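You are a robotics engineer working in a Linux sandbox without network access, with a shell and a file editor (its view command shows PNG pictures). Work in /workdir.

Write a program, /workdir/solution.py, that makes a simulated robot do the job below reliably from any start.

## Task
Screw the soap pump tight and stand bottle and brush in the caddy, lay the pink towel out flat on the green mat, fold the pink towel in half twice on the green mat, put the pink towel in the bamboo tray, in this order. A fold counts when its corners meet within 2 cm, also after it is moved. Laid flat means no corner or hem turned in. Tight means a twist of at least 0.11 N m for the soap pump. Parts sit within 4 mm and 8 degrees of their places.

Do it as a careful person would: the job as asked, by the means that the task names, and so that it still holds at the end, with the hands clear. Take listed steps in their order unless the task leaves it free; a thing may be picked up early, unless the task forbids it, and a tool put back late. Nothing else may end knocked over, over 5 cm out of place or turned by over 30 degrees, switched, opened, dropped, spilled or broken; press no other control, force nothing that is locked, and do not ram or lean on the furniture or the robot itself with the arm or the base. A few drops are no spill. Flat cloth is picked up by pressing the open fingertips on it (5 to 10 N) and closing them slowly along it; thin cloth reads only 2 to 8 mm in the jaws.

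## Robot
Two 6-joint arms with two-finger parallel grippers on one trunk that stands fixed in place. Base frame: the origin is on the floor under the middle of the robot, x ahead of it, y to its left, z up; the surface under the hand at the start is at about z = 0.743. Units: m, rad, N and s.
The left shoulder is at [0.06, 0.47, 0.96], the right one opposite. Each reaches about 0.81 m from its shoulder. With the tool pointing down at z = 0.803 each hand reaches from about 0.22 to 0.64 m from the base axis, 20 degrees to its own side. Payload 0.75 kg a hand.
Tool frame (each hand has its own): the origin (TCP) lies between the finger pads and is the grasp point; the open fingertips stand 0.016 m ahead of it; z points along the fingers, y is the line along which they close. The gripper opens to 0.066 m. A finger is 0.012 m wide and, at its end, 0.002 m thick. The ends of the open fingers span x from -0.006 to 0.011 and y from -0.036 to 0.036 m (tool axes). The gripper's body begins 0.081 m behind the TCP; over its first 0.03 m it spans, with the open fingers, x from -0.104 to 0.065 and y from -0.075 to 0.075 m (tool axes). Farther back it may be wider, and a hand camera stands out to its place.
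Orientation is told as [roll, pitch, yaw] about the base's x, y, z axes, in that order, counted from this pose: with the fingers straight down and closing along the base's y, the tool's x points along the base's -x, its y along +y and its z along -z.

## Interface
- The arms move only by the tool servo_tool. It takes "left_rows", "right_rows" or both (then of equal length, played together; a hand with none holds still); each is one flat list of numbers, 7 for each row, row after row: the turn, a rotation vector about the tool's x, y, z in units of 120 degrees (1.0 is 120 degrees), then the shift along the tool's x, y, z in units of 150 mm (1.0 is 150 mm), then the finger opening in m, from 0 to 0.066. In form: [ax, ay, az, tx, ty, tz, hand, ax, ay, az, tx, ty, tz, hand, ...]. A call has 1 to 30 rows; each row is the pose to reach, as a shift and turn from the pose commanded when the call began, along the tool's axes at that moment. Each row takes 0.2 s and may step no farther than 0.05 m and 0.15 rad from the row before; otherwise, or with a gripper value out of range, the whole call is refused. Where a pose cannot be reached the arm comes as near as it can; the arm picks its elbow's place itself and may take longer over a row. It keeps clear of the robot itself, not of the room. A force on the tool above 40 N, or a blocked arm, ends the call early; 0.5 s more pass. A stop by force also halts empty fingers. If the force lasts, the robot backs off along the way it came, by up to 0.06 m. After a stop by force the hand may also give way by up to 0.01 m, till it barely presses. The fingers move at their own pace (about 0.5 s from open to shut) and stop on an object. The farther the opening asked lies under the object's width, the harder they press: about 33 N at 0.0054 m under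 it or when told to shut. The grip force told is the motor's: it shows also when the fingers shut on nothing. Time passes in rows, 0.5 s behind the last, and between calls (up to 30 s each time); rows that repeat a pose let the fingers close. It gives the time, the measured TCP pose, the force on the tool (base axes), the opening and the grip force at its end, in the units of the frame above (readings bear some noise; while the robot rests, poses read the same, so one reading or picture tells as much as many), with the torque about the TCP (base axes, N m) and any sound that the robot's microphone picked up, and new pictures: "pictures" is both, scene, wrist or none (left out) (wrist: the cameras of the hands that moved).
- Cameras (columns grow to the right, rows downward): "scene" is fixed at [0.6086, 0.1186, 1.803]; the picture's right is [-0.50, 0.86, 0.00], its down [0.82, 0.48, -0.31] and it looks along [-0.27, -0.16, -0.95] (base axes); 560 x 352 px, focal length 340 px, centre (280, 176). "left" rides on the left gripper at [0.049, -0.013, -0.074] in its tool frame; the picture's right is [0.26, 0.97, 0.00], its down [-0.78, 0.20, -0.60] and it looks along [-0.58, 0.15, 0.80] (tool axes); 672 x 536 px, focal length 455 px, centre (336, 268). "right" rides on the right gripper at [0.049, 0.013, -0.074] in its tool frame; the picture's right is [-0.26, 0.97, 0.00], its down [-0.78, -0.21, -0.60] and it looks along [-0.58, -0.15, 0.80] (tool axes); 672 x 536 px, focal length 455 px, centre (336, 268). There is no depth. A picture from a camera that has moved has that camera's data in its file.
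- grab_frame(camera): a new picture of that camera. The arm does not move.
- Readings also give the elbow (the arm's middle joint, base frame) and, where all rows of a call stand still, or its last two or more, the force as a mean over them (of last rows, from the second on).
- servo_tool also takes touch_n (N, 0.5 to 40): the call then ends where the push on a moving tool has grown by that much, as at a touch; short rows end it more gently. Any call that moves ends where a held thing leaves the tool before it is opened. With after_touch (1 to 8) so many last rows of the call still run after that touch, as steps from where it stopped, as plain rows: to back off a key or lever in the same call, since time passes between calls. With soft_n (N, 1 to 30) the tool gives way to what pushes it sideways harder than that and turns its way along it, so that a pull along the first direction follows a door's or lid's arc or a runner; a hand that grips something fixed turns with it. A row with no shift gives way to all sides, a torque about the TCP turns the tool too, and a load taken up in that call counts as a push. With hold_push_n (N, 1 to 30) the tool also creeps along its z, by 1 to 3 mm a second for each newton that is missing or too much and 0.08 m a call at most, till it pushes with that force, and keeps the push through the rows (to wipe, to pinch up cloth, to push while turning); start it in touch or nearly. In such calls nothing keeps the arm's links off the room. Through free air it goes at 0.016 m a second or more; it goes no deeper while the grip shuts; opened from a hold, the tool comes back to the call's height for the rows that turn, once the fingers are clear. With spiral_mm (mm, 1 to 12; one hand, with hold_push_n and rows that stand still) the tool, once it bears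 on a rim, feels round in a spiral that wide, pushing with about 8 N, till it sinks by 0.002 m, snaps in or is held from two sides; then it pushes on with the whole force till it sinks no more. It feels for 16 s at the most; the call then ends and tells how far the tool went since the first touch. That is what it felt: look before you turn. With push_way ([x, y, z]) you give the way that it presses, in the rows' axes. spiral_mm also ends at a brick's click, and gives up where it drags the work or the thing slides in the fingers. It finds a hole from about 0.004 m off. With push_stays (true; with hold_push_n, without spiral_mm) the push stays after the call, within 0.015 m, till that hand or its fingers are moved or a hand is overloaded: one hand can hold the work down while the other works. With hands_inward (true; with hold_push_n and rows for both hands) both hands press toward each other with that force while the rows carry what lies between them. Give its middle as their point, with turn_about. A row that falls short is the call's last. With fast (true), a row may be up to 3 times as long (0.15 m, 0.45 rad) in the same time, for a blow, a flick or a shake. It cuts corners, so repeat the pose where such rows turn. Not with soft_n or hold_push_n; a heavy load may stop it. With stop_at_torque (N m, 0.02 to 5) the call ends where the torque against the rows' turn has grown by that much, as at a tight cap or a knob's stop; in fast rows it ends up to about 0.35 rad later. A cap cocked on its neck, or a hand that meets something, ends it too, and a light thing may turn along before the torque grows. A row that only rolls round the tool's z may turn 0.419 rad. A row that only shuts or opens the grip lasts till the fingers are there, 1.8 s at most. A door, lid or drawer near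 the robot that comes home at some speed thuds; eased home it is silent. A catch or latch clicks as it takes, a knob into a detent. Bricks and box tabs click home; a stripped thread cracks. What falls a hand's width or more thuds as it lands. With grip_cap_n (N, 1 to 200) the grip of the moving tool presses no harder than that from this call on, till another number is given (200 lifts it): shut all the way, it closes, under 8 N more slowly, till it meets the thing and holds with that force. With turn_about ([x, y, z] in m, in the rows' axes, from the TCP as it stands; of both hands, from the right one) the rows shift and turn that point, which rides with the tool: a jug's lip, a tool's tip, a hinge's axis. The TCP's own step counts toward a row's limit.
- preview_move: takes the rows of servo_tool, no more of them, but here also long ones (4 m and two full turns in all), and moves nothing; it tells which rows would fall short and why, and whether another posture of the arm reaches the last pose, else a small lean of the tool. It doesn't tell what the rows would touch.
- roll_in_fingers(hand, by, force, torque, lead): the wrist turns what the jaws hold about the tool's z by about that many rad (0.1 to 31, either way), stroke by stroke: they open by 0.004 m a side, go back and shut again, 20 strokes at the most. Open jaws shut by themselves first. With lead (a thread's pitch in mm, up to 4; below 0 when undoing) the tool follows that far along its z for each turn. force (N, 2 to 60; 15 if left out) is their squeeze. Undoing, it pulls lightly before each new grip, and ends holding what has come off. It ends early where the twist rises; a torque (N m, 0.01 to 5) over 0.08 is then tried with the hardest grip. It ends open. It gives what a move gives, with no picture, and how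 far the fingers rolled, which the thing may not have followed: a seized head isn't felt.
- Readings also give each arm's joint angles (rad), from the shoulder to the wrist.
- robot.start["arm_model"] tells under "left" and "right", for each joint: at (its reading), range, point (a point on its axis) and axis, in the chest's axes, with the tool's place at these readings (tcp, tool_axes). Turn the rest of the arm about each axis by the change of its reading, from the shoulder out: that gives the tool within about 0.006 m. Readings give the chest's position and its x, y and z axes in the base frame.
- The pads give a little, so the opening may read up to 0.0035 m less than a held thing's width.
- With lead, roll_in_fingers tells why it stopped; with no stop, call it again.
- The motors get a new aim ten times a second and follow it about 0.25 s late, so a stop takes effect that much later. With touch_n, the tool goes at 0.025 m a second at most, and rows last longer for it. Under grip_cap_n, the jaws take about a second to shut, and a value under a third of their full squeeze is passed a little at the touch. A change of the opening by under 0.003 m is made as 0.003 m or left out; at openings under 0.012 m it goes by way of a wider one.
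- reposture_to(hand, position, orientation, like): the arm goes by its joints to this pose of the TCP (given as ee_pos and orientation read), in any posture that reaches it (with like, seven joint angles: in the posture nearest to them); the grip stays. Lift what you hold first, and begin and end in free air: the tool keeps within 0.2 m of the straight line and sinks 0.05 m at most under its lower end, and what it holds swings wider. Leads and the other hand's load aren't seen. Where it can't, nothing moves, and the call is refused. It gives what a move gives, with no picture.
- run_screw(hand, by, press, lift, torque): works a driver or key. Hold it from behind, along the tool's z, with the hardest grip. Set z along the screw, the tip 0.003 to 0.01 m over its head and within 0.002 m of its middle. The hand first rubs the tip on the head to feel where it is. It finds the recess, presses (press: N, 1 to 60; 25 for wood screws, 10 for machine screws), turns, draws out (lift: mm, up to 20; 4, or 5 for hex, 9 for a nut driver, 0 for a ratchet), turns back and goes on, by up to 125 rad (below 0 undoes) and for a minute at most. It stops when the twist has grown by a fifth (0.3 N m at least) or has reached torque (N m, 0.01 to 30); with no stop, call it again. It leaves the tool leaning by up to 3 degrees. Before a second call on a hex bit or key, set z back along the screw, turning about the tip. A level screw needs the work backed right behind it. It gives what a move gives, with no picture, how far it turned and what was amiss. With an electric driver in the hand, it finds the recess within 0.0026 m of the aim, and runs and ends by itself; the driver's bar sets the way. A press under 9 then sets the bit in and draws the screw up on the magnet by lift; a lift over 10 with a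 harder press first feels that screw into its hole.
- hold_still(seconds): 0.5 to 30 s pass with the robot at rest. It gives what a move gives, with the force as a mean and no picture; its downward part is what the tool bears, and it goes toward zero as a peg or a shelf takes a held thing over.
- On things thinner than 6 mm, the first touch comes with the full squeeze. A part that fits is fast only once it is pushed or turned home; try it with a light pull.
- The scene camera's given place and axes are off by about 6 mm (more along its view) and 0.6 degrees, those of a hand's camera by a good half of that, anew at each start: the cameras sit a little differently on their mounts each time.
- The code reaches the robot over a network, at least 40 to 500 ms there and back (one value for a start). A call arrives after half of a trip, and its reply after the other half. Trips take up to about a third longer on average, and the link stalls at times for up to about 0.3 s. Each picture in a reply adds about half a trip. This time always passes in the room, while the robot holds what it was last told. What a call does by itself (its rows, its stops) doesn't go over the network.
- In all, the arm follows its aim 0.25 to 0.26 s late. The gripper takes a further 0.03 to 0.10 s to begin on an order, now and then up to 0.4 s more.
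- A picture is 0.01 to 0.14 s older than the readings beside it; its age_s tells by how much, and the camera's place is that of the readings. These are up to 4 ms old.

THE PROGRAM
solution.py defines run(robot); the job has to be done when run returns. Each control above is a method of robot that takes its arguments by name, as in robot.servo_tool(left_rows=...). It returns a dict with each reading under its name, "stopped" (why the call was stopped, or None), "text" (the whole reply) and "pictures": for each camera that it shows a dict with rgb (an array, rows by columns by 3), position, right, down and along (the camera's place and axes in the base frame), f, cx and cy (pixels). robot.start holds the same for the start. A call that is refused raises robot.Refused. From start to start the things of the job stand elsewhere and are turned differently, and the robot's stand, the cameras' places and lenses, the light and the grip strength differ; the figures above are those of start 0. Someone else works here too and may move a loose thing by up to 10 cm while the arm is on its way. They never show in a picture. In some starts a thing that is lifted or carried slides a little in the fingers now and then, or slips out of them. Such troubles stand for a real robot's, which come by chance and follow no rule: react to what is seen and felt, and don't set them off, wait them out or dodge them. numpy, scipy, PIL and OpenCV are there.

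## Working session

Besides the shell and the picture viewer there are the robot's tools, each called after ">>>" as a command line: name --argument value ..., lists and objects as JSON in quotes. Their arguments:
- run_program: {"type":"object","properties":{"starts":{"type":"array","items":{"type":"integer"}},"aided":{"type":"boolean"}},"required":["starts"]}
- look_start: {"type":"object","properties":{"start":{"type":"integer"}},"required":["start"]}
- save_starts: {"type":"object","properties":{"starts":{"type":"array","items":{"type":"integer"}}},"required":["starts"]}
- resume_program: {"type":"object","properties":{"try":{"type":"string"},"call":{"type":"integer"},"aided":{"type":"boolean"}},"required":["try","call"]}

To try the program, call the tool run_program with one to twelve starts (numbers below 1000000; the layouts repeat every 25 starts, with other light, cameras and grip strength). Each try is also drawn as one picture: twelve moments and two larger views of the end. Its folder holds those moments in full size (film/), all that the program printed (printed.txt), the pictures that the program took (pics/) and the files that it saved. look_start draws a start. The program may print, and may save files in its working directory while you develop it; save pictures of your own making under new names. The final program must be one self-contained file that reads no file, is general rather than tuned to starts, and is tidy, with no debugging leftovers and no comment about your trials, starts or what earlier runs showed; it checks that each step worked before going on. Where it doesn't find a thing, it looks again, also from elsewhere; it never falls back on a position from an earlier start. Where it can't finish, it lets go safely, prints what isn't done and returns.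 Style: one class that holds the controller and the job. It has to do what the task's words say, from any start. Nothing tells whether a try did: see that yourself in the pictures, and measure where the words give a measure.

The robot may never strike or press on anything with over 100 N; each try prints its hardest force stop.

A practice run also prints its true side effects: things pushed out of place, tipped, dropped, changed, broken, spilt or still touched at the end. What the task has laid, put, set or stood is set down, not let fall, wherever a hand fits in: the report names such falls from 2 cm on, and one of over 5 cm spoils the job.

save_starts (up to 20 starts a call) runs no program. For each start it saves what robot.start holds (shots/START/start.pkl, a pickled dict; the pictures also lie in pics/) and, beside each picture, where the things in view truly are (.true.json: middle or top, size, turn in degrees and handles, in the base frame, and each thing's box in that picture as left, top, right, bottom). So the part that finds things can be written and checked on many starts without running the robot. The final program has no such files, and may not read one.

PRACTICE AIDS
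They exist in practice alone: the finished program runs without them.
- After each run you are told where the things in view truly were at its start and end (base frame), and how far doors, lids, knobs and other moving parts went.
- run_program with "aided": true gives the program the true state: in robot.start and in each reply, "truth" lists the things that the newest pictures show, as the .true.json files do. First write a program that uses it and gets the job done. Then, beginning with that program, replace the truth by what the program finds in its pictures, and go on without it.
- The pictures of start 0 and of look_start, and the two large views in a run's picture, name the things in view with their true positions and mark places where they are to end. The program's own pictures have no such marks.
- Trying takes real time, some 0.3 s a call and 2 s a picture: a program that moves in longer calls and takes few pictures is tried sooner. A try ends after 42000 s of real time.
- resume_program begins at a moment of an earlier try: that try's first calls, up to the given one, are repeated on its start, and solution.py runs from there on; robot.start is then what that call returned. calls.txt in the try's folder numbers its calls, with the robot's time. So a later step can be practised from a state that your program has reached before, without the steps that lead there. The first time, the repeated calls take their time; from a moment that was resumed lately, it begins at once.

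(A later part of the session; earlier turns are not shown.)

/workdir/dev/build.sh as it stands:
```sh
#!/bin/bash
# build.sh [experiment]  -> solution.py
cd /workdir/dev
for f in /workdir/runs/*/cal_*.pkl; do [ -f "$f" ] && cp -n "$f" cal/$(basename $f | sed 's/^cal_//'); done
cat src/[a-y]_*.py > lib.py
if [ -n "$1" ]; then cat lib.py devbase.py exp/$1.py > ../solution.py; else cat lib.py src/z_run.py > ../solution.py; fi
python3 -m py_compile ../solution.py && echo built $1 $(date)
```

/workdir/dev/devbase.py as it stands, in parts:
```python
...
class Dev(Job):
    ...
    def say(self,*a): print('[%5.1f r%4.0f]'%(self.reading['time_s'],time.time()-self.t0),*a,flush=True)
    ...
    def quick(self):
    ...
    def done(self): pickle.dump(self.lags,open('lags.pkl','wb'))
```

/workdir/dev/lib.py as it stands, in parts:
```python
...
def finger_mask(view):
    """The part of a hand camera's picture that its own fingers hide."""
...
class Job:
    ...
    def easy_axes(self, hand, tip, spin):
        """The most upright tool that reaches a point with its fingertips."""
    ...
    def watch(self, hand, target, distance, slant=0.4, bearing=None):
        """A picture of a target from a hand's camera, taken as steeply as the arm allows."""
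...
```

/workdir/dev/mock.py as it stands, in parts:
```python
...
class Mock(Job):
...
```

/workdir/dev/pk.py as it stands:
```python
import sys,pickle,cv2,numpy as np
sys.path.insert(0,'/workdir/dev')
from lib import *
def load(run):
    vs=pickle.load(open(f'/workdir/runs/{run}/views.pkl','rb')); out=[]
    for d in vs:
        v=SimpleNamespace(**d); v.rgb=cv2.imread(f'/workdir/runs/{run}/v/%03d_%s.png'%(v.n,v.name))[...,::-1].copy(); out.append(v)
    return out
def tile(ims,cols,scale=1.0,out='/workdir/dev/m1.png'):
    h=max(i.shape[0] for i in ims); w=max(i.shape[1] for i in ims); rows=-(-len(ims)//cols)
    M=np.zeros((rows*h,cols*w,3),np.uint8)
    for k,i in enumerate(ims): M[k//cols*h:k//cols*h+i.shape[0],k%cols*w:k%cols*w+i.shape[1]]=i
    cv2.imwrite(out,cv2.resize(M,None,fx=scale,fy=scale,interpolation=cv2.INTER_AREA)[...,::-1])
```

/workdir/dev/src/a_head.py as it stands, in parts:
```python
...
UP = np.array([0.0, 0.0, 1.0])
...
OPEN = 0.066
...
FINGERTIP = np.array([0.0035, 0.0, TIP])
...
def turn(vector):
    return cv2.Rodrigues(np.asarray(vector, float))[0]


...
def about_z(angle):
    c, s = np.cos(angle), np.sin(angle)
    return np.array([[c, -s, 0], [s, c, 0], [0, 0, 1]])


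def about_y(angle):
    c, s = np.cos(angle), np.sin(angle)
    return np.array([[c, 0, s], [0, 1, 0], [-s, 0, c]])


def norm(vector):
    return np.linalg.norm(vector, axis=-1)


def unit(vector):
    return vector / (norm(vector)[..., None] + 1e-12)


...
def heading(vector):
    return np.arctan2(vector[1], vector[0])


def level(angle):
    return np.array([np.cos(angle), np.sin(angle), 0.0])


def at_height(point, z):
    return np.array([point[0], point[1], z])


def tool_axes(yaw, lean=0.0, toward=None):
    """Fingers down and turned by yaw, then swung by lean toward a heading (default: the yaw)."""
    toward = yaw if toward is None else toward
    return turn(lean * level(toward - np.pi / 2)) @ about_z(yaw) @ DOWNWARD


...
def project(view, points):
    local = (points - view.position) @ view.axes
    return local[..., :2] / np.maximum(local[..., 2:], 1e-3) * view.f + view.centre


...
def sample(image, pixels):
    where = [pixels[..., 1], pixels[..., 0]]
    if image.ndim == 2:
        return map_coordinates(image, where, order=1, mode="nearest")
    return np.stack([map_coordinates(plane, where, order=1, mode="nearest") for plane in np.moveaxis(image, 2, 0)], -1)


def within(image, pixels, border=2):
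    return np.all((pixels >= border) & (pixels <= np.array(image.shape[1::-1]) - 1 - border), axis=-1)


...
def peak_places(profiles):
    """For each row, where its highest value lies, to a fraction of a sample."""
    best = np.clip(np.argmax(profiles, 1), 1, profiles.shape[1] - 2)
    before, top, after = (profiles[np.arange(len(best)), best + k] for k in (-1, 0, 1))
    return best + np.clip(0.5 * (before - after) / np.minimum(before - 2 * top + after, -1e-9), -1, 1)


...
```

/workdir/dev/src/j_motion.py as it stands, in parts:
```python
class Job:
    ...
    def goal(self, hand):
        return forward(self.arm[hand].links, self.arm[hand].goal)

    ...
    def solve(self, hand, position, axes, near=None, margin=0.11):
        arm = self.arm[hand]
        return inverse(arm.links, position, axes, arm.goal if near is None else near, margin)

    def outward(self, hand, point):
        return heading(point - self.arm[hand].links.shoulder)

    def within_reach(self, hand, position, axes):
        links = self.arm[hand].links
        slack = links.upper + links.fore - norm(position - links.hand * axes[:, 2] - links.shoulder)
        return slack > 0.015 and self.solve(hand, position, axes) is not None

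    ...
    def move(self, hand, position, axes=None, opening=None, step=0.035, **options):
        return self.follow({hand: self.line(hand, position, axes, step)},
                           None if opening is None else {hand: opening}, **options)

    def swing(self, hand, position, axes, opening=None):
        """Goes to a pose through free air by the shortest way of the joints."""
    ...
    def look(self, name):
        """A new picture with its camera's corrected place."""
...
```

View /workdir/dev/m1.png

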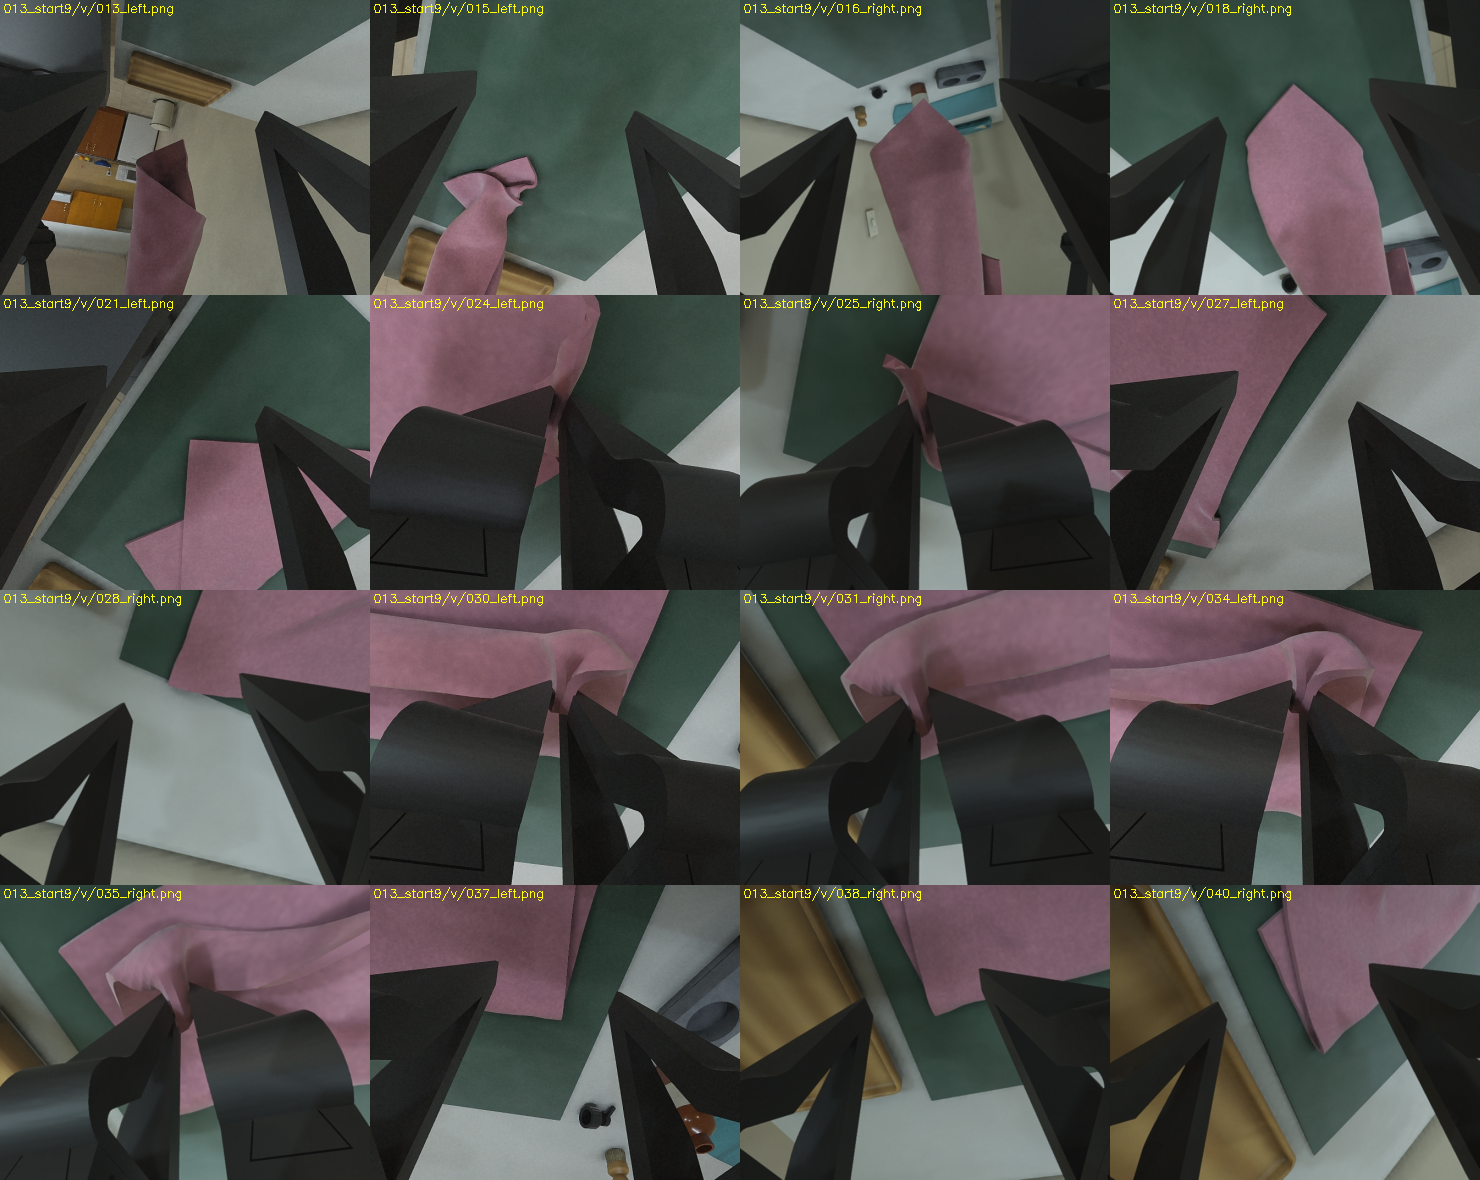

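```bash
cd /workdir; cat > /tmp/a.py <<'E'
import sys,json,glob; sys.path.insert(0,'/workdir/dev')
from mock import *
j=Mock(); L=j.arm['left'].links; print(L)
for s in range(25):
    T={t['name']:t for t in json.load(open(glob.glob(f'/workdir/shots/{s}/pics/*scene*.true.json')[0]))['things']}
    def f(n): 
        t=T.get(n)
        return '%s(%3d,%3d r%3d y%4d)'%(n.split()[-1][:3],t['centre'][0]*1000,t['centre'][1]*1000,1000*np.hypot(t['centre'][0]-.06,t['centre'][1]-.47),t['yaw']) if t else n+' none'
    print(s,f('soap pump'),f('soap bottle'),f('nail brush'),f('stone caddy'),T['green mat']['top'][:2])
for z in(.785,.80):
  for S in ([.36,0,z],[.40,.0,z],[.42,.05,z]):
    S=np.array(S); out=j.outward('right',S)
    print(S,[(l,np.round(j.solve('right',S,tool_axes(out,np.radians(l))),2).tolist() if j.solve('right',S,tool_axes(out,np.radians(l))) is not None else None) for l in(60,70,80,90)])
E
python3 /tmp/a.py
```

```text
namespace(shoulder=array([0.06, 0.47, 0.96]), upper=np.float64(0.3058840793503317), bend=np.float64(0.19579033480956376), fore=np.float64(0.30005234543325937), hand=np.float64(0.19971714998967918), sense=array([-1.,  1.,  1., -1.,  1., -1.]), limits=array([[-3.054,  3.054],
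       [-1.815,  1.222],
       [ 0.035,  3.107],
       [-3.054,  3.054],
       [-1.833,  2.199],
       [-3.054,  3.054]]))
0 pum(336,429 r279 y  58) bot(481,389 r428 y 145) bru(439,316 r409 y -94) cad(323,336 r295 y -95) [0.38, -0.005]
1 pum(527,312 r493 y-164) bot(643,304 r606 y  84) bru(384,435 r325 y-124) cad(296,326 r276 y -91) [0.38, -0.005]
2 pum(564,314 r527 y -39) bot(471,311 r440 y -99) bru(373,416 r317 y 129) cad(318,327 r294 y -92) [0.38, -0.005]
3 pum(538,422 r480 y -82) bot(636,335 r591 y -66) bru(465,317 r432 y  95) cad(351,332 r322 y-110) [0.43, -0.005]
4 pum(630,415 r572 y -33) bot(387,310 r364 y -93) bru(651,266 r625 y -64) cad(452,424 r394 y-177) [0.43, -0.005]
5 pum(510,290 r484 y  64) bot(413,376 r365 y-164) bru(353,480 r293 y -92) cad(284,330 r264 y -97) [0.38, -0.005]
6 pum(465,382 r414 y-140) bot(561,325 r521 y-143) bru(466,305 r438 y   9) cad(283,340 r258 y -65) [0.38, -0.005]
7 pum(278,465 r218 y -59) bot(557,359 r509 y-137) bru(500,467 r440 y-123) cad(318,373 r275 y -94) [0.38, 0.045]
8 pum(649,261 r624 y  78) bot(432,364 r386 y  60) bru(235,408 r185 y-165) cad(291,320 r275 y -91) [0.38, -0.005]
9 pum(524,304 r492 y 122) bot(428,371 r381 y-100) bru(642,382 r588 y-155) cad(294,362 r257 y-110) [0.38, -0.005]
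10 pum(398,430 r340 y  -7) bot(631,277 r602 y -26) bru(258,416 r205 y -39) cad(296,337 r270 y -92) [0.38, -0.005]
11 pum(413,430 r355 y -62) bot(437,315 r407 y  53) bru(520,417 r463 y  18) cad(281,330 r261 y-104) [0.38, -0.005]
12 pum(283,430 r226 y  84) bot(639,296 r604 y -24) bru(465,352 r421 y -86) cad(285,321 r269 y -86) [0.38, -0.005]
13 pum(426,366 r380 y-118) bot(508,331 r469 y-138) bru(358,471 r298 y-120) cad(299,344 r270 y -98) [0.38, -0.005]
14 pum(469,407 r413 y -52) bot(708,299 r670 y-145) bru(279,478 r219 y -62) cad(340,373 r296 y -91) [0.43, 0.045]
15 pum(426,317 r396 y  54) bot(529,332 r488 y -32) bru(412,398 r359 y -82) cad(314,310 r300 y -91) [0.38, -0.005]
16 pum(333,400 r281 y -29) bot(473,308 r443 y-139) bru(440,415 r383 y  90) cad(307,307 r295 y  81) [0.38, -0.005]
17 pum(542,303 r510 y  37) bot(431,406 r376 y  30) bru(274,441 r215 y 152) cad(285,326 r267 y -92) [0.38, -0.005]
18 pum(519,427 r461 y -47) bot(676,250 r654 y 120) bru(332,453 r272 y -26) cad(345,356 r306 y -90) [0.43, 0.045]
19 pum(664,331 r619 y  89) bot(567,356 r519 y 103) bru(478,400 r423 y-144) cad(343,373 r299 y-104) [0.43, 0.045]
20 pum(405,400 r352 y -11) bot(511,362 r463 y  86) bru(461,289 r439 y 165) cad(278,308 r271 y -91) [0.38, -0.005]
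21 pum(431,367 r385 y -26) bot(506,377 r455 y  -5) bru(311,402 r260 y 138) cad(300,315 r285 y -90) [0.38, -0.005]
22 pum(565,376 r513 y  47) bot(460,360 r414 y -74) bru(576,469 r516 y 123) cad(329,428 r272 y-113) [0.38, 0.045]
23 pum(335,436 r277 y 169) bot(619,305 r582 y 113) bru(402,315 r375 y -81) cad(286,340 r260 y -96) [0.38, -0.005]
24 pum(513,395 r459 y-130) bot(494,311 r462 y  67) bru(317,457 r257 y-175) cad(308,333 r283 y -87) [0.38, -0.005]
[0.36  0.    0.785] [(60, [1.0, 0.71, 1.93, -0.0, -0.55, 0.0]), (70, [1.0, 0.78, 1.96, 0.0, -0.83, -0.0]), (80, [1.0, 0.88, 1.95, 0.0, -1.09, 0.0]), (90, [1.0, 0.99, 1.9, -0.0, -1.32, 0.0])]
[0.4   0.    0.785] [(60, [0.94, 0.75, 1.83, -0.0, -0.49, 0.0]), (70, [0.94, 0.82, 1.87, 0.0, -0.76, -0.0]), (80, [0.94, 0.9, 1.86, -0.0, -1.02, 0.0]), (90, [0.94, 1.01, 1.81, -0.0, -1.25, 0.0])]
[0.42  0.05  0.785] [(60, [0.97, 0.85, 1.58, -0.0, -0.34, 0.0]), (70, [0.97, 0.9, 1.63, 0.0, -0.61, -0.0]), (80, [0.97, 0.98, 1.62, -0.0, -0.86, 0.0]), (90, [0.97, 1.08, 1.58, -0.0, -1.08, 0.0])]
[0.36 0.   0.8 ] [(60, [1.0, 0.67, 1.94, -0.0, -0.52, 0.0]), (70, [1.0, 0.74, 1.98, 0.0, -0.8, -0.0]), (80, [1.0, 0.83, 1.97, 0.0, -1.06, 0.0]), (90, [1.0, 0.94, 1.93, -0.0, -1.3, 0.0])]
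[0.4 0.  0.8] [(60, [0.94, 0.71, 1.84, -0.0, -0.46, 0.0]), (70, [0.94, 0.77, 1.88, 0.0, -0.73, -0.0]), (80, [0.94, 0.86, 1.88, -0.0, -0.99, 0.0]), (90, [0.94, 0.96, 1.84, -0.0, -1.23, 0.0])]
[0.42 0.05 0.8 ] [(60, [0.97, 0.81, 1.6, -0.0, -0.31, 0.0]), (70, [0.97, 0.86, 1.64, 0.0, -0.59, -0.0]), (80, [0.97, 0.94, 1.65, -0.0, -0.84, 0.0]), (90, [0.97, 1.03, 1.61, -0.0, -1.07, 0.0])]
```

```bash
cd /workdir/dev; cat > exp/pm1.py <<'E'
def run(robot):
    j=Dev(robot); j.quick(); j.look('scene')
    h='left'
    for name in ('soap pump','soap bottle','nail brush','stone caddy'):
        t=j.truths[name]; c=np.array(t['centre']); j.say(t)
        top=at_height(c,max(t['foot_top_z'][1]+.05,.87 if name!='soap bottle' else 0))
        try:
            R=j.easy_axes(h,top,0); j.swing(h,top-R@FINGERTIP+.06*UP if j.within_reach(h,top-R@FINGERTIP+.06*UP,R) else top-R@FINGERTIP,R,OPEN); j.move(h,top-R@FINGERTIP); j.look(h)
            j.move(h,j.goal(h)[0]+[-.03,0,.08])
            out=j.outward(h,c)
            for b,s in((0,.9),(1.2,.7),(-1.2,.7)):
                try: j.watch(h,c,.34 if b==0 else .3,s,out+b)
                except Failure as e: j.say(e)
        except Failure as e: j.say(e)
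    j.done()
E
./build.sh pm1
```

```text
built pm1 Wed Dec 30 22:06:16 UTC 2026
```

>>> run_program --starts '[11,5,9,2]' --aided true

```text
start 11: the program ran to its end; ended at 67 s after 48 calls; force stops 0; side effects: none; picture: runs/014_start11/film.png
truly, at the start (base frame, m): stone caddy middle [0.281, 0.33, 0.757], turned -104.0 degrees; soap bottle middle [0.437, 0.315, 0.794], turned 53.0 degrees; nail brush middle [0.52, 0.417, 0.773], turned 18.0 degrees; soap pump middle [0.413, 0.43, 0.761], turned -62.0 degrees; pink towel middle [0.642, -0.252, 0.767], its own corners [[0.628, -0.326, 0.743], [0.708, -0.266, 0.743], [0.676, -0.115, 0.743], [0.691, -0.308, 0.796]], 19% lying open; green mat top [0.38, -0.005, 0.743], turned -90.0 degrees; towel tray top [0.37, -0.395, 0.746], turned -90.0 degrees
truly, at the end (base frame, m): stone caddy middle [0.281, 0.33, 0.757], turned -104.0 degrees; soap bottle middle [0.437, 0.315, 0.794], turned 53.0 degrees; nail brush middle [0.52, 0.417, 0.773], turned 18.0 degrees; soap pump middle [0.413, 0.43, 0.761], turned -62.0 degrees; pink towel middle [0.642, -0.252, 0.767], its own corners [[0.628, -0.326, 0.743], [0.708, -0.266, 0.743], [0.676, -0.115, 0.743], [0.691, -0.308, 0.796]], 19% lying open; green mat top [0.38, -0.005, 0.743], turned -90.0 degrees; towel tray top [0.37, -0.395, 0.746], turned -90.0 degrees; teal t-shirt middle [0.436, 0.72, 0.742], its own corners (two of the hem, then the upper outer ends) [[0.205, 0.553, 0.742], [0.205, 0.886, 0.742], [0.551, 0.972, 0.743], [0.551, 0.468, 0.743]], the middle of its top edge [0.639, 0.72, 0.742], 100% lying open; bamboo tray middle [0.37, -0.395, 0.751], turned -90.0 degrees
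[  7.1 r  16] mat [ 0.3774 -0.0059  0.0027] scene [-2.6 -1.5 -0.1 -2.6  3.9 -2. ] (array([-6.2, -3. ,  0.8, 15.7,  9.5, -4.8]), array([ 52.1, -12. , -78.4])) (array([ 14.5,  -2.8,   3.1, -43.8,   1.2,   6.8]), array([ 49.5,  10.6, -73.6]))
[  7.1 r  18] {'name': 'soap pump', 'centre': [0.413, 0.43, 0.761], 'size': [0.032, 0.043, 0.043], 'yaw': -62.0, 'tilt': 0, 'foot_top_z': [0.74, 0.783]}
[ 21.1 r  56] {'name': 'soap bottle', 'centre': [0.437, 0.315, 0.794], 'size': [0.05, 0.05, 0.108], 'yaw': 53.0, 'tilt': 0, 'foot_top_z': [0.74, 0.848]}
[ 34.8 r  91] {'name': 'nail brush', 'centre': [0.52, 0.417, 0.773], 'size': [0.038, 0.038, 0.066], 'yaw': 18.0, 'tilt': 0, 'foot_top_z': [0.74, 0.806]}
[ 49.9 r 127] {'name': 'stone caddy', 'centre': [0.281, 0.33, 0.757], 'size': [0.068, 0.136, 0.034], 'yaw': -104.0, 'tilt': 0, 'foot_top_z': [0.74, 0.774]}
[ 56.9 r 142] left 8 at [138.2 440.3 939. ] err [22.8  8.6 32.5] F [7.7, -1.5, 3.7] w 66.0 out of reach
[ 58.5 r 146] left 2 at [136.1 438.2 937.2] err [20.7  6.5 30.7] F [6.5, 3.7, 4.6] w 66.0 out of reach

start 5: the program ran to its end; ended at 69 s after 48 calls; force stops 0; side effects: none; picture: runs/014_start5/film.png
truly, at the start (base frame, m): stone caddy middle [0.284, 0.33, 0.757], turned -97.0 degrees; soap bottle middle [0.413, 0.376, 0.794], turned -164.0 degrees; nail brush middle [0.353, 0.48, 0.773], turned -92.0 degrees; soap pump middle [0.51, 0.29, 0.753], turned 64.0 degrees; pink towel middle [0.632, -0.25, 0.767], its own corners [[0.628, -0.329, 0.743], [0.698, -0.251, 0.743], [0.63, -0.104, 0.744], [0.694, -0.275, 0.799]], 20% lying open; green mat top [0.38, -0.005, 0.743], turned -90.0 degrees; towel tray top [0.37, -0.395, 0.746], turned -90.0 degrees; bamboo tray middle [0.37, -0.395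, 0.751], turned -90.0 degrees
truly, at the end (base frame, m): stone caddy middle [0.284, 0.33, 0.757], turned -97.0 degrees; soap bottle middle [0.413, 0.376, 0.794], turned -164.0 degrees; nail brush middle [0.353, 0.48, 0.773], turned -92.0 degrees; soap pump middle [0.51, 0.29, 0.753], turned 64.0 degrees; pink towel middle [0.632, -0.25, 0.767], its own corners [[0.628, -0.329, 0.743], [0.698, -0.251, 0.743], [0.63, -0.104, 0.744], [0.694, -0.275, 0.799]], 20% lying open; green mat top [0.38, -0.005, 0.743], turned -90.0 degrees; towel tray top [0.37, -0.395, 0.746], turned -90.0 degrees; teal t-shirt middle [0.437, 0.72, 0.742], its own corners (two of the hem, then the upper outer ends) [[0.205, 0.553, 0.742], [0.205, 0.886, 0.742], [0.551, 0.972, 0.743], [0.551, 0.467, 0.743]], the middle of its top edge [0.639, 0.72, 0.742], 100% lying open; bamboo tray middle [0.37, -0.395, 0.751], turned -90.0 degrees
[  6.9 r  15] mat [ 0.374  -0.004   0.0038] scene [-1.8  1.   3.9  4.3  2.1  5.7] (array([-32.8,  -8.1,   1.4,  70.1,  49. ,   2.3]), array([ 49.2, -15.3, -78.3])) (array([ -8.4,  -5. ,   2.8,  31.4,  21.2, -18.1]), array([ 51.1,  14.1, -76.3]))
[  6.9 r  16] {'name': 'soap pump', 'centre': [0.51, 0.29, 0.753], 'size': [0.032, 0.043, 0.043], 'yaw': 64.0, 'tilt': 103, 'foot_top_z': [0.728, 0.779]}
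[ 22.2 r  58] {'name': 'soap bottle', 'centre': [0.413, 0.376, 0.794], 'size': [0.05, 0.05, 0.108], 'yaw': -164.0, 'tilt': 0, 'foot_top_z': [0.74, 0.848]}
[ 36.8 r  97] {'name': 'nail brush', 'centre': [0.353, 0.48, 0.773], 'size': [0.038, 0.038, 0.066], 'yaw': -92.0, 'tilt': 0, 'foot_top_z': [0.74, 0.806]}
[ 51.8 r 132] {'name': 'stone caddy', 'centre': [0.284, 0.33, 0.757], 'size': [0.068, 0.136, 0.034], 'yaw': -97.0, 'tilt': 0, 'foot_top_z': [0.74, 0.774]}
[ 58.6 r 149] left 8 at [145.1 443.  939.6] err [27.4  8.  34.1] F [9.0, -0.1, 1.2] w 66.0 out of reach
[ 60.3 r 153] left 2 at [144.7 442.5 939.3] err [27.   7.5 33.7] F [5.6, 2.1, 1.8] w 66.0 out of reach

start 9: the program ran to its end; ended at 85 s after 48 calls; force stops 0; side effects: none; picture: runs/014_start9/film.png
truly, at the start (base frame, m): stone caddy middle [0.294, 0.362, 0.757], turned -110.0 degrees; soap bottle middle [0.428, 0.371, 0.794], turned -100.0 degrees; nail brush middle [0.642, 0.382, 0.773], turned -155.0 degrees; soap pump middle [0.524, 0.304, 0.753], turned 122.0 degrees; pink towel middle [0.593, -0.274, 0.765], its own corners [[0.622, -0.346, 0.743], [0.662, -0.252, 0.743], [0.585, -0.125, 0.743], [0.643, -0.32, 0.799]], 21% lying open; green mat top [0.38, -0.005, 0.743], turned -90.0 degrees; towel tray top [0.37, -0.395, 0.746], turned -90.0 degrees; bamboo tray middle [0.37, -0.395, 0.751], turned -90.0 degrees
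truly, at the end (base frame, m): stone caddy middle [0.294, 0.362, 0.757], turned -110.0 degrees; soap bottle middle [0.428, 0.371, 0.794], turned -100.0 degrees; nail brush middle [0.71, 0.341, 0.773], turned -155.0 degrees; soap pump middle [0.524, 0.304, 0.753], turned 122.0 degrees; pink towel middle [0.593, -0.274, 0.765], its own corners [[0.622, -0.346, 0.743], [0.662, -0.252, 0.743], [0.585, -0.125, 0.743], [0.643, -0.32, 0.799]], 21% lying open; green mat top [0.38, -0.005, 0.743], turned -90.0 degrees; towel tray top [0.37, -0.395, 0.746], turned -90.0 degrees; teal t-shirt middle [0.436, 0.72, 0.742], its own corners (two of the hem, then the upper outer ends) [[0.205, 0.553, 0.742], [0.205, 0.886, 0.742], [0.551, 0.972, 0.743], [0.551, 0.468, 0.743]], the middle of its top edge [0.639, 0.72, 0.742], 100% lying open; bamboo tray middle [0.37, -0.395, 0.751], turned -90.0 degrees
[  8.2 r  18] mat [ 0.3779 -0.0041  0.0081] scene [ 1.5 -0.6  5.7 -5.  -1.   4.5] (array([-10.9,  -2.5,  -1.6,  18.4,  29.6, -17.4]), array([ 49.2, -13.6, -78.1])) (array([ 29.9,   1.8,  -4.3, -69.6,  -4.8, -43.9]), array([ 53.1,  14. , -80.4]))
[  8.2 r  20] {'name': 'soap pump', 'centre': [0.524, 0.304, 0.753], 'size': [0.032, 0.043, 0.043], 'yaw': 122.0, 'tilt': 103, 'foot_top_z': [0.728, 0.779]}
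[ 26.5 r  68] {'name': 'soap bottle', 'centre': [0.428, 0.371, 0.794], 'size': [0.05, 0.05, 0.108], 'yaw': -100.0, 'tilt': 0, 'foot_top_z': [0.74, 0.848]}
[ 44.4 r 109] {'name': 'nail brush', 'centre': [0.642, 0.382, 0.773], 'size': [0.038, 0.038, 0.066], 'yaw': -155.0, 'tilt': 0, 'foot_top_z': [0.74, 0.806]}
[ 62.6 r 150] {'name': 'stone caddy', 'centre': [0.294, 0.362, 0.757], 'size': [0.068, 0.136, 0.034], 'yaw': -110.0, 'tilt': 0, 'foot_top_z': [0.74, 0.774]}
[ 72.2 r 173] left 9 at [140.4 460.1 942.8] err [25.7 16.4 37. ] F [8.7, 1.1, 2.9] w 66.0 out of reach
[ 74.3 r 178] left 2 at [139.2 459.8 942.6] err [24.4 16.1 36.7] F [4.2, 2.1, -0.8] w 66.0 out of reach

start 2: the program ran to its end; ended at 83 s after 48 calls; force stops 0; side effects: none; picture: runs/014_start2/film.png
truly, at the start (base frame, m): stone caddy middle [0.318, 0.327, 0.757], turned -92.0 degrees; soap bottle middle [0.471, 0.311, 0.794], turned -99.0 degrees; nail brush middle [0.373, 0.416, 0.773], turned 129.0 degrees; soap pump middle [0.564, 0.314, 0.753], turned -39.0 degrees; pink towel middle [0.623, -0.268, 0.765], its own corners [[0.632, -0.345, 0.743], [0.689, -0.262, 0.743], [0.626, -0.123, 0.743], [0.663, -0.326, 0.806]], 21% lying open; green mat top [0.38, -0.005, 0.743], turned -90.0 degrees; towel tray top [0.37, -0.395, 0.746], turned -90.0 degrees; bamboo tray middle [0.37, -0.395, 0.751], turned -90.0 degrees
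truly, at the end (base frame, m): stone caddy middle [0.318, 0.327, 0.757], turned -92.0 degrees; soap bottle middle [0.471, 0.311, 0.794], turned -99.0 degrees; nail brush middle [0.373, 0.416, 0.773], turned 129.0 degrees; soap pump middle [0.564, 0.314, 0.753], turned -39.0 degrees; pink towel middle [0.623, -0.268, 0.765], its own corners [[0.632, -0.345, 0.743], [0.689, -0.262, 0.743], [0.626, -0.123, 0.743], [0.663, -0.326, 0.806]], 21% lying open; green mat top [0.38, -0.005, 0.743], turned -90.0 degrees; towel tray top [0.37, -0.395, 0.746], turned -90.0 degrees; teal t-shirt middle [0.436, 0.72, 0.742], its own corners (two of the hem, then the upper outer ends) [[0.205, 0.553, 0.742], [0.205, 0.886, 0.742], [0.551, 0.972, 0.743], [0.551, 0.468, 0.743]], the middle of its top edge [0.639, 0.72, 0.742], 100% lying open; bamboo tray middle [0.37, -0.395, 0.751], turned -90.0 degrees
[  7.9 r  17] mat [ 0.3841 -0.0026  0.0112] scene [ 1.8 -2.6  2.  -5.5 -2.8  5.9] (array([-25.2,  -2.9,  -1.1,  38. ,  10.8, -58.5]), array([ 44.6, -13.8, -71.4])) (array([ -4.6,  -2. ,   1.1,  27.6, -43.4, -42.7]), array([ 54. ,  12.7, -78.1]))
[  7.9 r  18] {'name': 'soap pump', 'centre': [0.564, 0.314, 0.753], 'size': [0.032, 0.043, 0.043], 'yaw': -39.0, 'tilt': 103, 'foot_top_z': [0.728, 0.779]}
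[ 26.2 r  66] {'name': 'soap bottle', 'centre': [0.471, 0.311, 0.794], 'size': [0.05, 0.05, 0.108], 'yaw': -99.0, 'tilt': 0, 'foot_top_z': [0.74, 0.848]}
[ 43.8 r 108] {'name': 'nail brush', 'centre': [0.373, 0.416, 0.773], 'size': [0.038, 0.038, 0.066], 'yaw': 129.0, 'tilt': 0, 'foot_top_z': [0.74, 0.806]}
[ 61.6 r 150] {'name': 'stone caddy', 'centre': [0.318, 0.327, 0.757], 'size': [0.068, 0.136, 0.034], 'yaw': -92.0, 'tilt': 0, 'foot_top_z': [0.74, 0.774]}
[ 70.1 r 169] left 7 at [150.7 424.  924.3] err [ 9.9 -2.  13.1] F [8.7, -3.4, 1.9] w 66.1 out of reach
[ 72.4 r 174] left 1 at [150.  425.5 924.2] err [ 9.2 -0.4 13. ] F [7.8, -1.0, 2.1] w 66.1 out of reach
```

```bash
cd /workdir; cat > /tmp/a.py <<'E'
import sys; sys.path.insert(0,'/workdir/dev')
from pk import *
ims=[]
for run in('014_start11','014_start5','014_start9'):
    V=load(run); T={t['name']:t for t in V[0].truth}
    for k,name in enumerate(('soap pump','soap bottle','nail brush','stone caddy')):
        if run!='014_start11' and k not in (0,3): continue
        for v in V[1+4*k:5+4*k]:
            c=np.array(T[name]['centre']); p=project(v,c); d=norm(c-v.position); s=455/d*[.04,.07,.05,.085][k]
            M=np.float32([[140/s,0,140-140/s*p[0]],[0,140/s,140-140/s*p[1]]])
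            im=cv2.warpAffine(v.rgb,M,(280,280),flags=cv2.INTER_CUBIC); im=(255*(im/255)**.7).astype(np.uint8); cv2.circle(im,(140,140),2,(255,0,0),-1); ims.append(im)
tile(ims[:16],4,1.0); tile(ims[16:],4,1.0,'/workdir/dev/m2.png')
E
python3 /tmp/a.py
```

```text
(no output)
```

View /workdir/dev/m1.png

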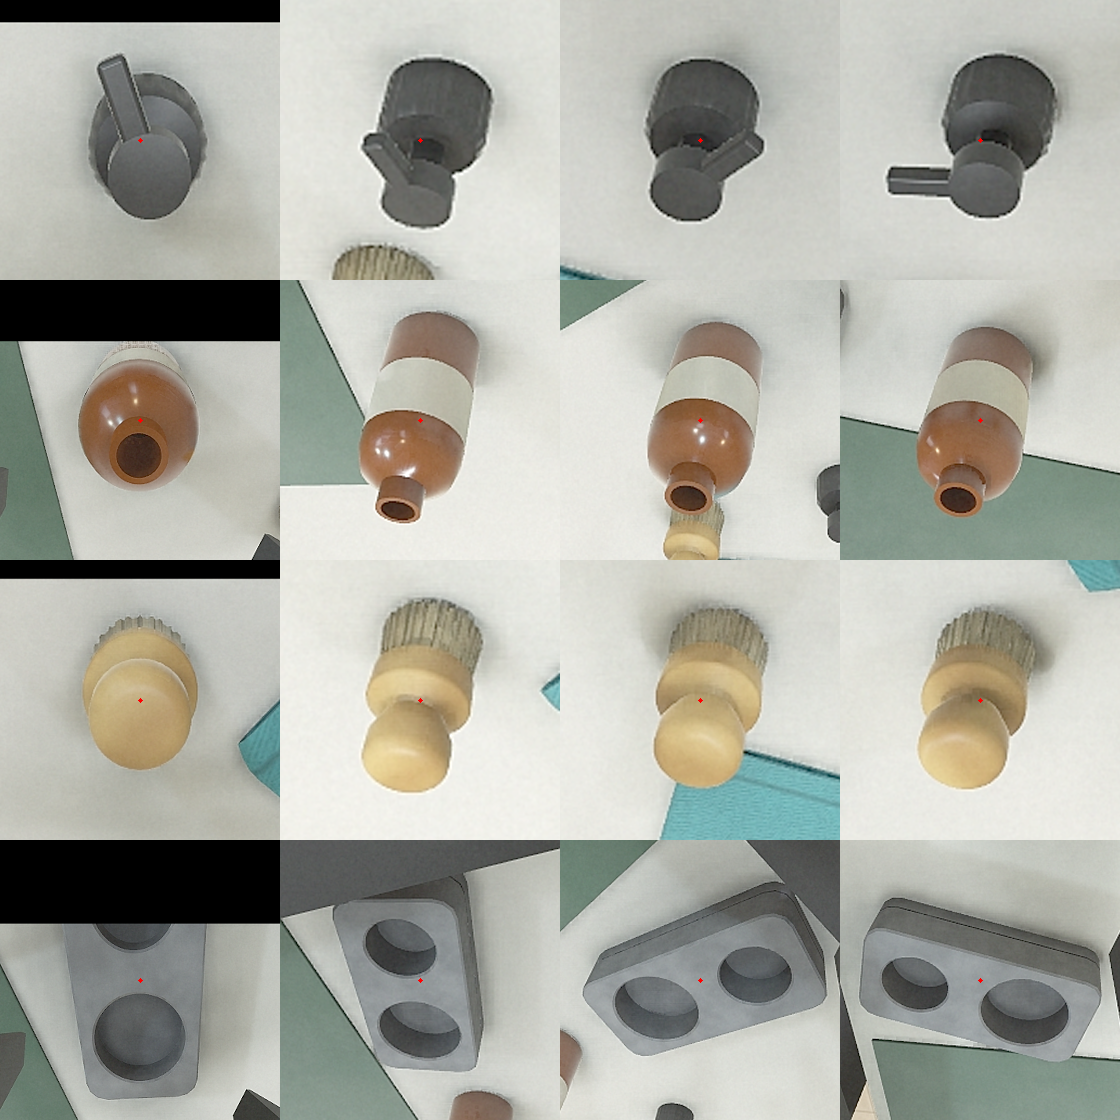

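View /workdir/dev/m2.png

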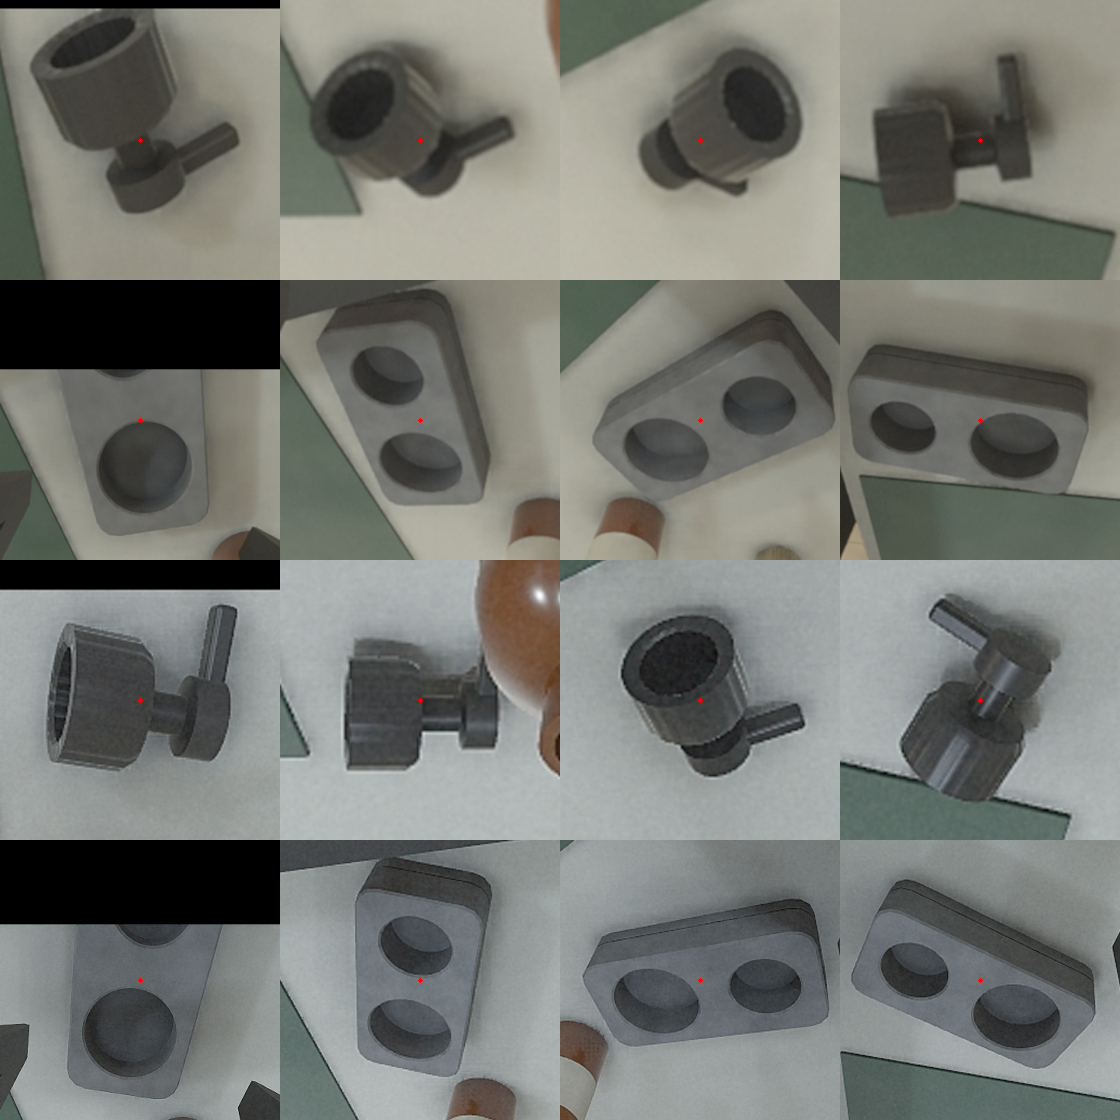

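```bash
cd /workdir/dev; cat > src/b_things.py <<'E'
# ---------------------------------------------------------------- the small things in pictures

def lathed(*rings, middle=(0.0, 0.0)):
    """Points of a convex round body, from rings of (radius, height) in millimetres."""
    around = np.array([level(angle) for angle in np.linspace(0, 2 * np.pi, 24, endpoint=False)])
    return np.vstack([radius * around + [*middle, height] for radius, height in rings]) / 1000


def rounded_box(half_x, half_y, radius, bottom, top, x=0.0):
    return np.vstack([lathed((radius, bottom), (radius, top), middle=(x + i * (half_x - radius), k * (half_y - radius)))
                      for i in (-1, 1) for k in (-1, 1)])


def placed(pose, points):
    return pose[0] + points @ pose[1].T


def hulls(view, parts):
    """For each convex part, the points that make its outline in a picture, and their pixels."""
    for part in parts:
        pixels = project(view, part).astype(np.float32)
        order = cv2.convexHull(pixels, returnPoints=False)[:, 0]
        yield part[order], pixels[order]


def silhouette(view, parts):
    mask = np.zeros(view.rgb.shape[:2], np.uint8)
    for _, pixels in hulls(view, parts):
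        cv2.fillConvexPoly(mask, np.int32(np.clip(pixels, -2000, 2000) * 8), 1, shift=3)
    return mask > 0


def contour(view, parts):
    """Points along the outline of a body, and the outward direction of each in the picture."""
    shapes, points, normals = list(hulls(view, parts)), [], []
    for corners, pixels in shapes:
        corners, pixels = np.vstack([corners, corners[:1]]), np.vstack([pixels, pixels[:1]])
        steps = np.diff(pixels, axis=0)
        marks = np.r_[0, np.cumsum(norm(steps))]
        along = np.arange(0.5, marks[-1], max(2.5, marks[-1] / 120))
        edge = np.searchsorted(marks, along) - 1
        spots = corners[edge] + (corners[edge + 1] - corners[edge]) * ((along - marks[edge]) / norm(steps)[edge])[:, None]
        outward = unit(steps[edge])[:, ::-1] * [1, -1]
        free = [all(cv2.pointPolygonTest(hull, tuple(pixel), False) < 0 for _, hull in shapes)
                for pixel in project(view, spots) + 2 * outward]
        points.append(spots[free])
        normals.append(outward[free])
    return np.vstack(points), np.vstack(normals)


def fit_outline(views, shape, pose, spread, reaches=(9, 4, 2.5)):
    """Moves a shape's pose until its outline lies on the edges in the pictures.

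    Returns the pose and the share of the outline that met an edge."""
    images = [np.log(cv2.GaussianBlur(view.rgb.astype(np.float32), (0, 0), 0.8) + 8) @ shape.contrast for view in views]
    hidden = [finger_mask(view).astype(np.float32) for view in views]
    first, change, spread = pose, np.zeros(6), np.asarray(spread)

    def moved(x):
        return first[0] + x[:3], turn(x[3:]) @ first[1]

    for reach in reaches:
        steps, edges, count = np.arange(-reach - 1, reach + 1.1, 0.5), [], 0
        for view, image, mask in zip(views, images, hidden):
            points, normals = contour(view, [placed(pose, part) for part in shape.parts])
            pixels = project(view, points)
            fall = -np.gradient(sample(image, pixels[:, None] + normals[:, None] * steps[:, None]), axis=1)[:, 1:-1]
            visible = within(image, pixels, 4) & (sample(mask, pixels) == 0)
            good = visible & (fall.max(1) > 0.02)
            found = pixels + normals * (steps[1] + 0.5 * peak_places(fall))[:, None]
            edges.append((view, (points[good] - pose[0]) @ pose[1], normals[good], found[good]))
            count += visible.sum()

        def misfit(x):
            return np.concatenate([x / spread] + [np.sum((project(view, placed(moved(x), local)) - found) * normals, 1)
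                                                  for view, local, normals, found in edges])

        def robust(x):
            values = misfit(x)
            return np.r_[4 * values[:6], np.sign(values[6:]) * reach / 3 * np.sqrt(np.log1p((3 * values[6:] / reach) ** 2))]

        change = least_squares(robust, change, x_scale=spread, max_nfev=12).x
        pose = moved(change)
    return pose, np.sum(np.abs(misfit(change)[6:]) < 1.5) / max(count, 30)


E
./build.sh pm1
cat > /tmp/fd.py <<'E'
import sys; sys.path.insert(0,'/workdir/dev')
from pk import *
np.set_printoptions(precision=2,suppress=True,linewidth=170)
def draw(v,parts,c,s,size=280):
    p=project(v,c); s=455/norm(c-v.position)*s; h=size/2
    M=np.float32([[h/s,0,h-h/s*p[0]],[0,h/s,h-h/s*p[1]]])
    im=cv2.warpAffine(v.rgb,M,(size,size),flags=cv2.INTER_CUBIC); im=(255*(im/255)**.7).astype(np.uint8)
    for q in project(v,contour(v,parts)[0]): cv2.circle(im,np.int32(M@np.r_[q,1]),1,(0,0,255),-1)
    return im
def mk(name,d):
    if name=='soap pump': return [lathed((d[0],0),(d[0],d[1]),(d[2],d[3])),lathed((d[4],20),(d[4],36)),lathed((d[5],d[6]),(d[5],d[7])),rounded_box(d[8]/2,d[9],1,d[10],d[11],d[8]/2)],[0,-1,0]
    if name=='soap bottle': return [lathed((25,d[0]),(25,d[1]),(d[2],85),(d[3],90),(d[4],94)),lathed((d[5],90),(d[5],108))],[1,0,-1]
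    if name=='nail brush': return [lathed((d[0],d[1]),(d[0],d[2])),lathed((d[3],36),(d[4],48),(d[5],56),(d[6],62),(d[7],66))],[1,0,-1]
    if name=='stone caddy': return [rounded_box(d[0],d[1],d[2],0,34)],[-1,0,0]
D={'soap pump':[16,19,13,22,4,10,34,43,28,3.5,37,43],'soap bottle':[58,76,23,18,12,11],'nail brush':[19,20,34,8,14,16,14,8],'stone caddy':[68,34,12]}
if __name__=='__main__':
  ims=[]
  for k,name in enumerate(D):
    items=[]
    for run in('014_start11','014_start5','014_start9','014_start2'):
        V=load(run); vs=V[1+4*k:5+4*k]; t={t['name']:t for t in vs[0].truth}[name]; c=np.array(t['centre']); yaw=np.radians(t['yaw'])
        shape=SimpleNamespace(parts=mk(name,D[name])[0],contrast=np.array(mk(name,D[name])[1],float))
        if k==0:
            best=None
            for a in np.arange(0,6.28,.4):
              for R in ([about_z(a)] if t['tilt']==0 else [about_z(a)@about_y(np.radians(103))@about_z(r) for r in(1.45,-1.45)]):
                r=fit_outline(vs[:2],shape,(c-R@[.005,0,.021],R),[.005]*3+[.1,.1,.3],(14,8,4))
                if best is None or r[1]>best[1]: best=r
            pose=best[0]
        else: pose=(at_height(c,.74),about_z(yaw+np.pi/2*(k==3)))
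        pose,q=fit_outline(vs,shape,pose,[.005]*3+[.1 if k==0 else .003]*2+[.1],(14,9,4,2.5))
        print(run,name,round(q,2),(pose[0]-c)*1000,'yaw',t['yaw'],'axis',np.degrees([heading(pose[1][:,2]),np.arccos(pose[1][2,2])]),'nozzle',np.degrees([heading(pose[1][:,0]),np.arcsin(pose[1][2,0])]))
        for v in vs: items.append([v,fit_outline([v],shape,pose,[.002]*3+[.01]*3,(4,2.5))[0],pose,c])
    d=np.array(D[name],float)
    for it in range(4):
        E_=[]
        for v,pose,_,c in items:
            img=np.log(cv2.GaussianBlur(v.rgb.astype(np.float32),(0,0),.8)+8)@shape.contrast
            P,N=contour(v,[placed(pose,p) for p in mk(name,d)[0]]); px=project(v,P); st=np.arange(-5,5.1,.5)
            fall=-np.gradient(sample(img,px[:,None]+N[:,None]*st[:,None]),axis=1); g=(fall.max(1)>.03)&within(img,px,6)
            E_.append((px+N*(st[0]+.5*peak_places(fall))[:,None])[g])
        def f(x):
            out=[(x-D[name])*.5]
            for (v,pose,_,c),e in zip(items,E_):
                best=None
                for _,h in hulls(v,[placed(pose,p) for p in mk(name,x)[0]]):
                    h=h.astype(float); n=unit(np.roll(h,-1,0)-h)[:,::-1]*[1,-1]; dd=(e@n.T-np.sum(h*n,1)).max(1); best=dd if best is None else np.minimum(best,dd)
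                out.append(best)
            return np.concatenate(out)
        d=least_squares(f,d,loss='cauchy',diff_step=.01,max_nfev=8).x; shape.parts=mk(name,d)[0]
        for I in items: I[1]=fit_outline([I[0]],shape,I[2],[.002]*3+[.01]*3,(5,2.5))[0]
    print(name,d)
    for v,pose,_,c in [items[i] for i in(0,1,4,7,8)]: ims.append(draw(v,[placed(pose,p) for p in shape.parts],c,[.04,.07,.05,.085][k]))
  tile(ims,5)
E
time python3 /tmp/fd.py
```

```text
built pm1 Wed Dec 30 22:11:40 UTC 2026
014_start11 soap pump 0.69 [  3.11   2.41 -22.03] yaw -62.0 axis [21.76  0.47] nozzle [-151.37    0.46]
014_start5 soap pump 0.62 [-26.75  -9.8    7.7 ] yaw 64.0 axis [ 15.63 102.43] nozzle [107.89 -10.11]
014_start9 soap pump 0.61 [ -4.71 -20.89   6.14] yaw 122.0 axis [ 73.29 100.06] nozzle [166.02 -15.06]
014_start2 soap pump 0.57 [-5.25 26.62  5.25] yaw -39.0 axis [-88.92  99.73] nozzle [  4.13 -17.21]
soap pump [15.62 15.5  13.52 21.18  4.63  9.69 33.7  42.79 26.67  3.02 36.83 41.82]
014_start11 soap bottle 0.52 [ -1.9   -0.49 -52.97] yaw 53.0 axis [169.96   0.01] nozzle [52.77  0.01]
014_start5 soap bottle 0.38 [ -8.78   0.78 -48.82] yaw -164.0 axis [151.89   0.01] nozzle [-163.4    -0.01]
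014_start9 soap bottle 0.51 [ -3.61   0.92 -52.77] yaw -100.0 axis [152.59   0.01] nozzle [-98.74   0.  ]
014_start2 soap bottle 0.4 [  0.64   3.25 -53.11] yaw -99.0 axis [121.13   0.  ] nozzle [-95.98   0.  ]
soap bottle [69.87 69.87 22.3  17.17 12.    9.76]
014_start11 nail brush 0.73 [ -2.26  -0.41 -30.05] yaw 18.0 axis [161.57   0.01] nozzle [15.79  0.01]
014_start5 nail brush 0.67 [ -9.16   0.8  -28.44] yaw -92.0 axis [-152.85    0.01] nozzle [-85.41  -0.01]
014_start9 nail brush 0.51 [  5.31  -2.9  -30.43] yaw -155.0 axis [-10.82   0.01] nozzle [-150.7    0. ]
014_start2 nail brush 0.58 [ -0.72   1.59 -28.06] yaw 129.0 axis [-119.78    0.01] nozzle [125.12   0.  ]
nail brush [18.44 22.16 33.81  7.9  13.47 15.02 13.4   6.88]
014_start11 stone caddy 0.74 [ -2.27  -1.11 -17.29] yaw -104.0 axis [15.91  0.02] nozzle [-14.4   -0.02]
014_start5 stone caddy 0.85 [ -7.68  -0.22 -16.77] yaw -97.0 axis [-103.85    0.01] nozzle [-7.06  0.  ]
014_start9 stone caddy 0.85 [ -3.5    0.23 -17.16] yaw -110.0 axis [-54.48   0.01] nozzle [-19.93  -0.01]
014_start2 stone caddy 0.78 [  0.59   1.07 -16.5 ] yaw -92.0 axis [-15.24   0.02] nozzle [-1.87 -0.02]
stone caddy [67.8  33.75 12.16]
real	0m22.422s
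user	0m24.227s
sys	0m0.446s
```

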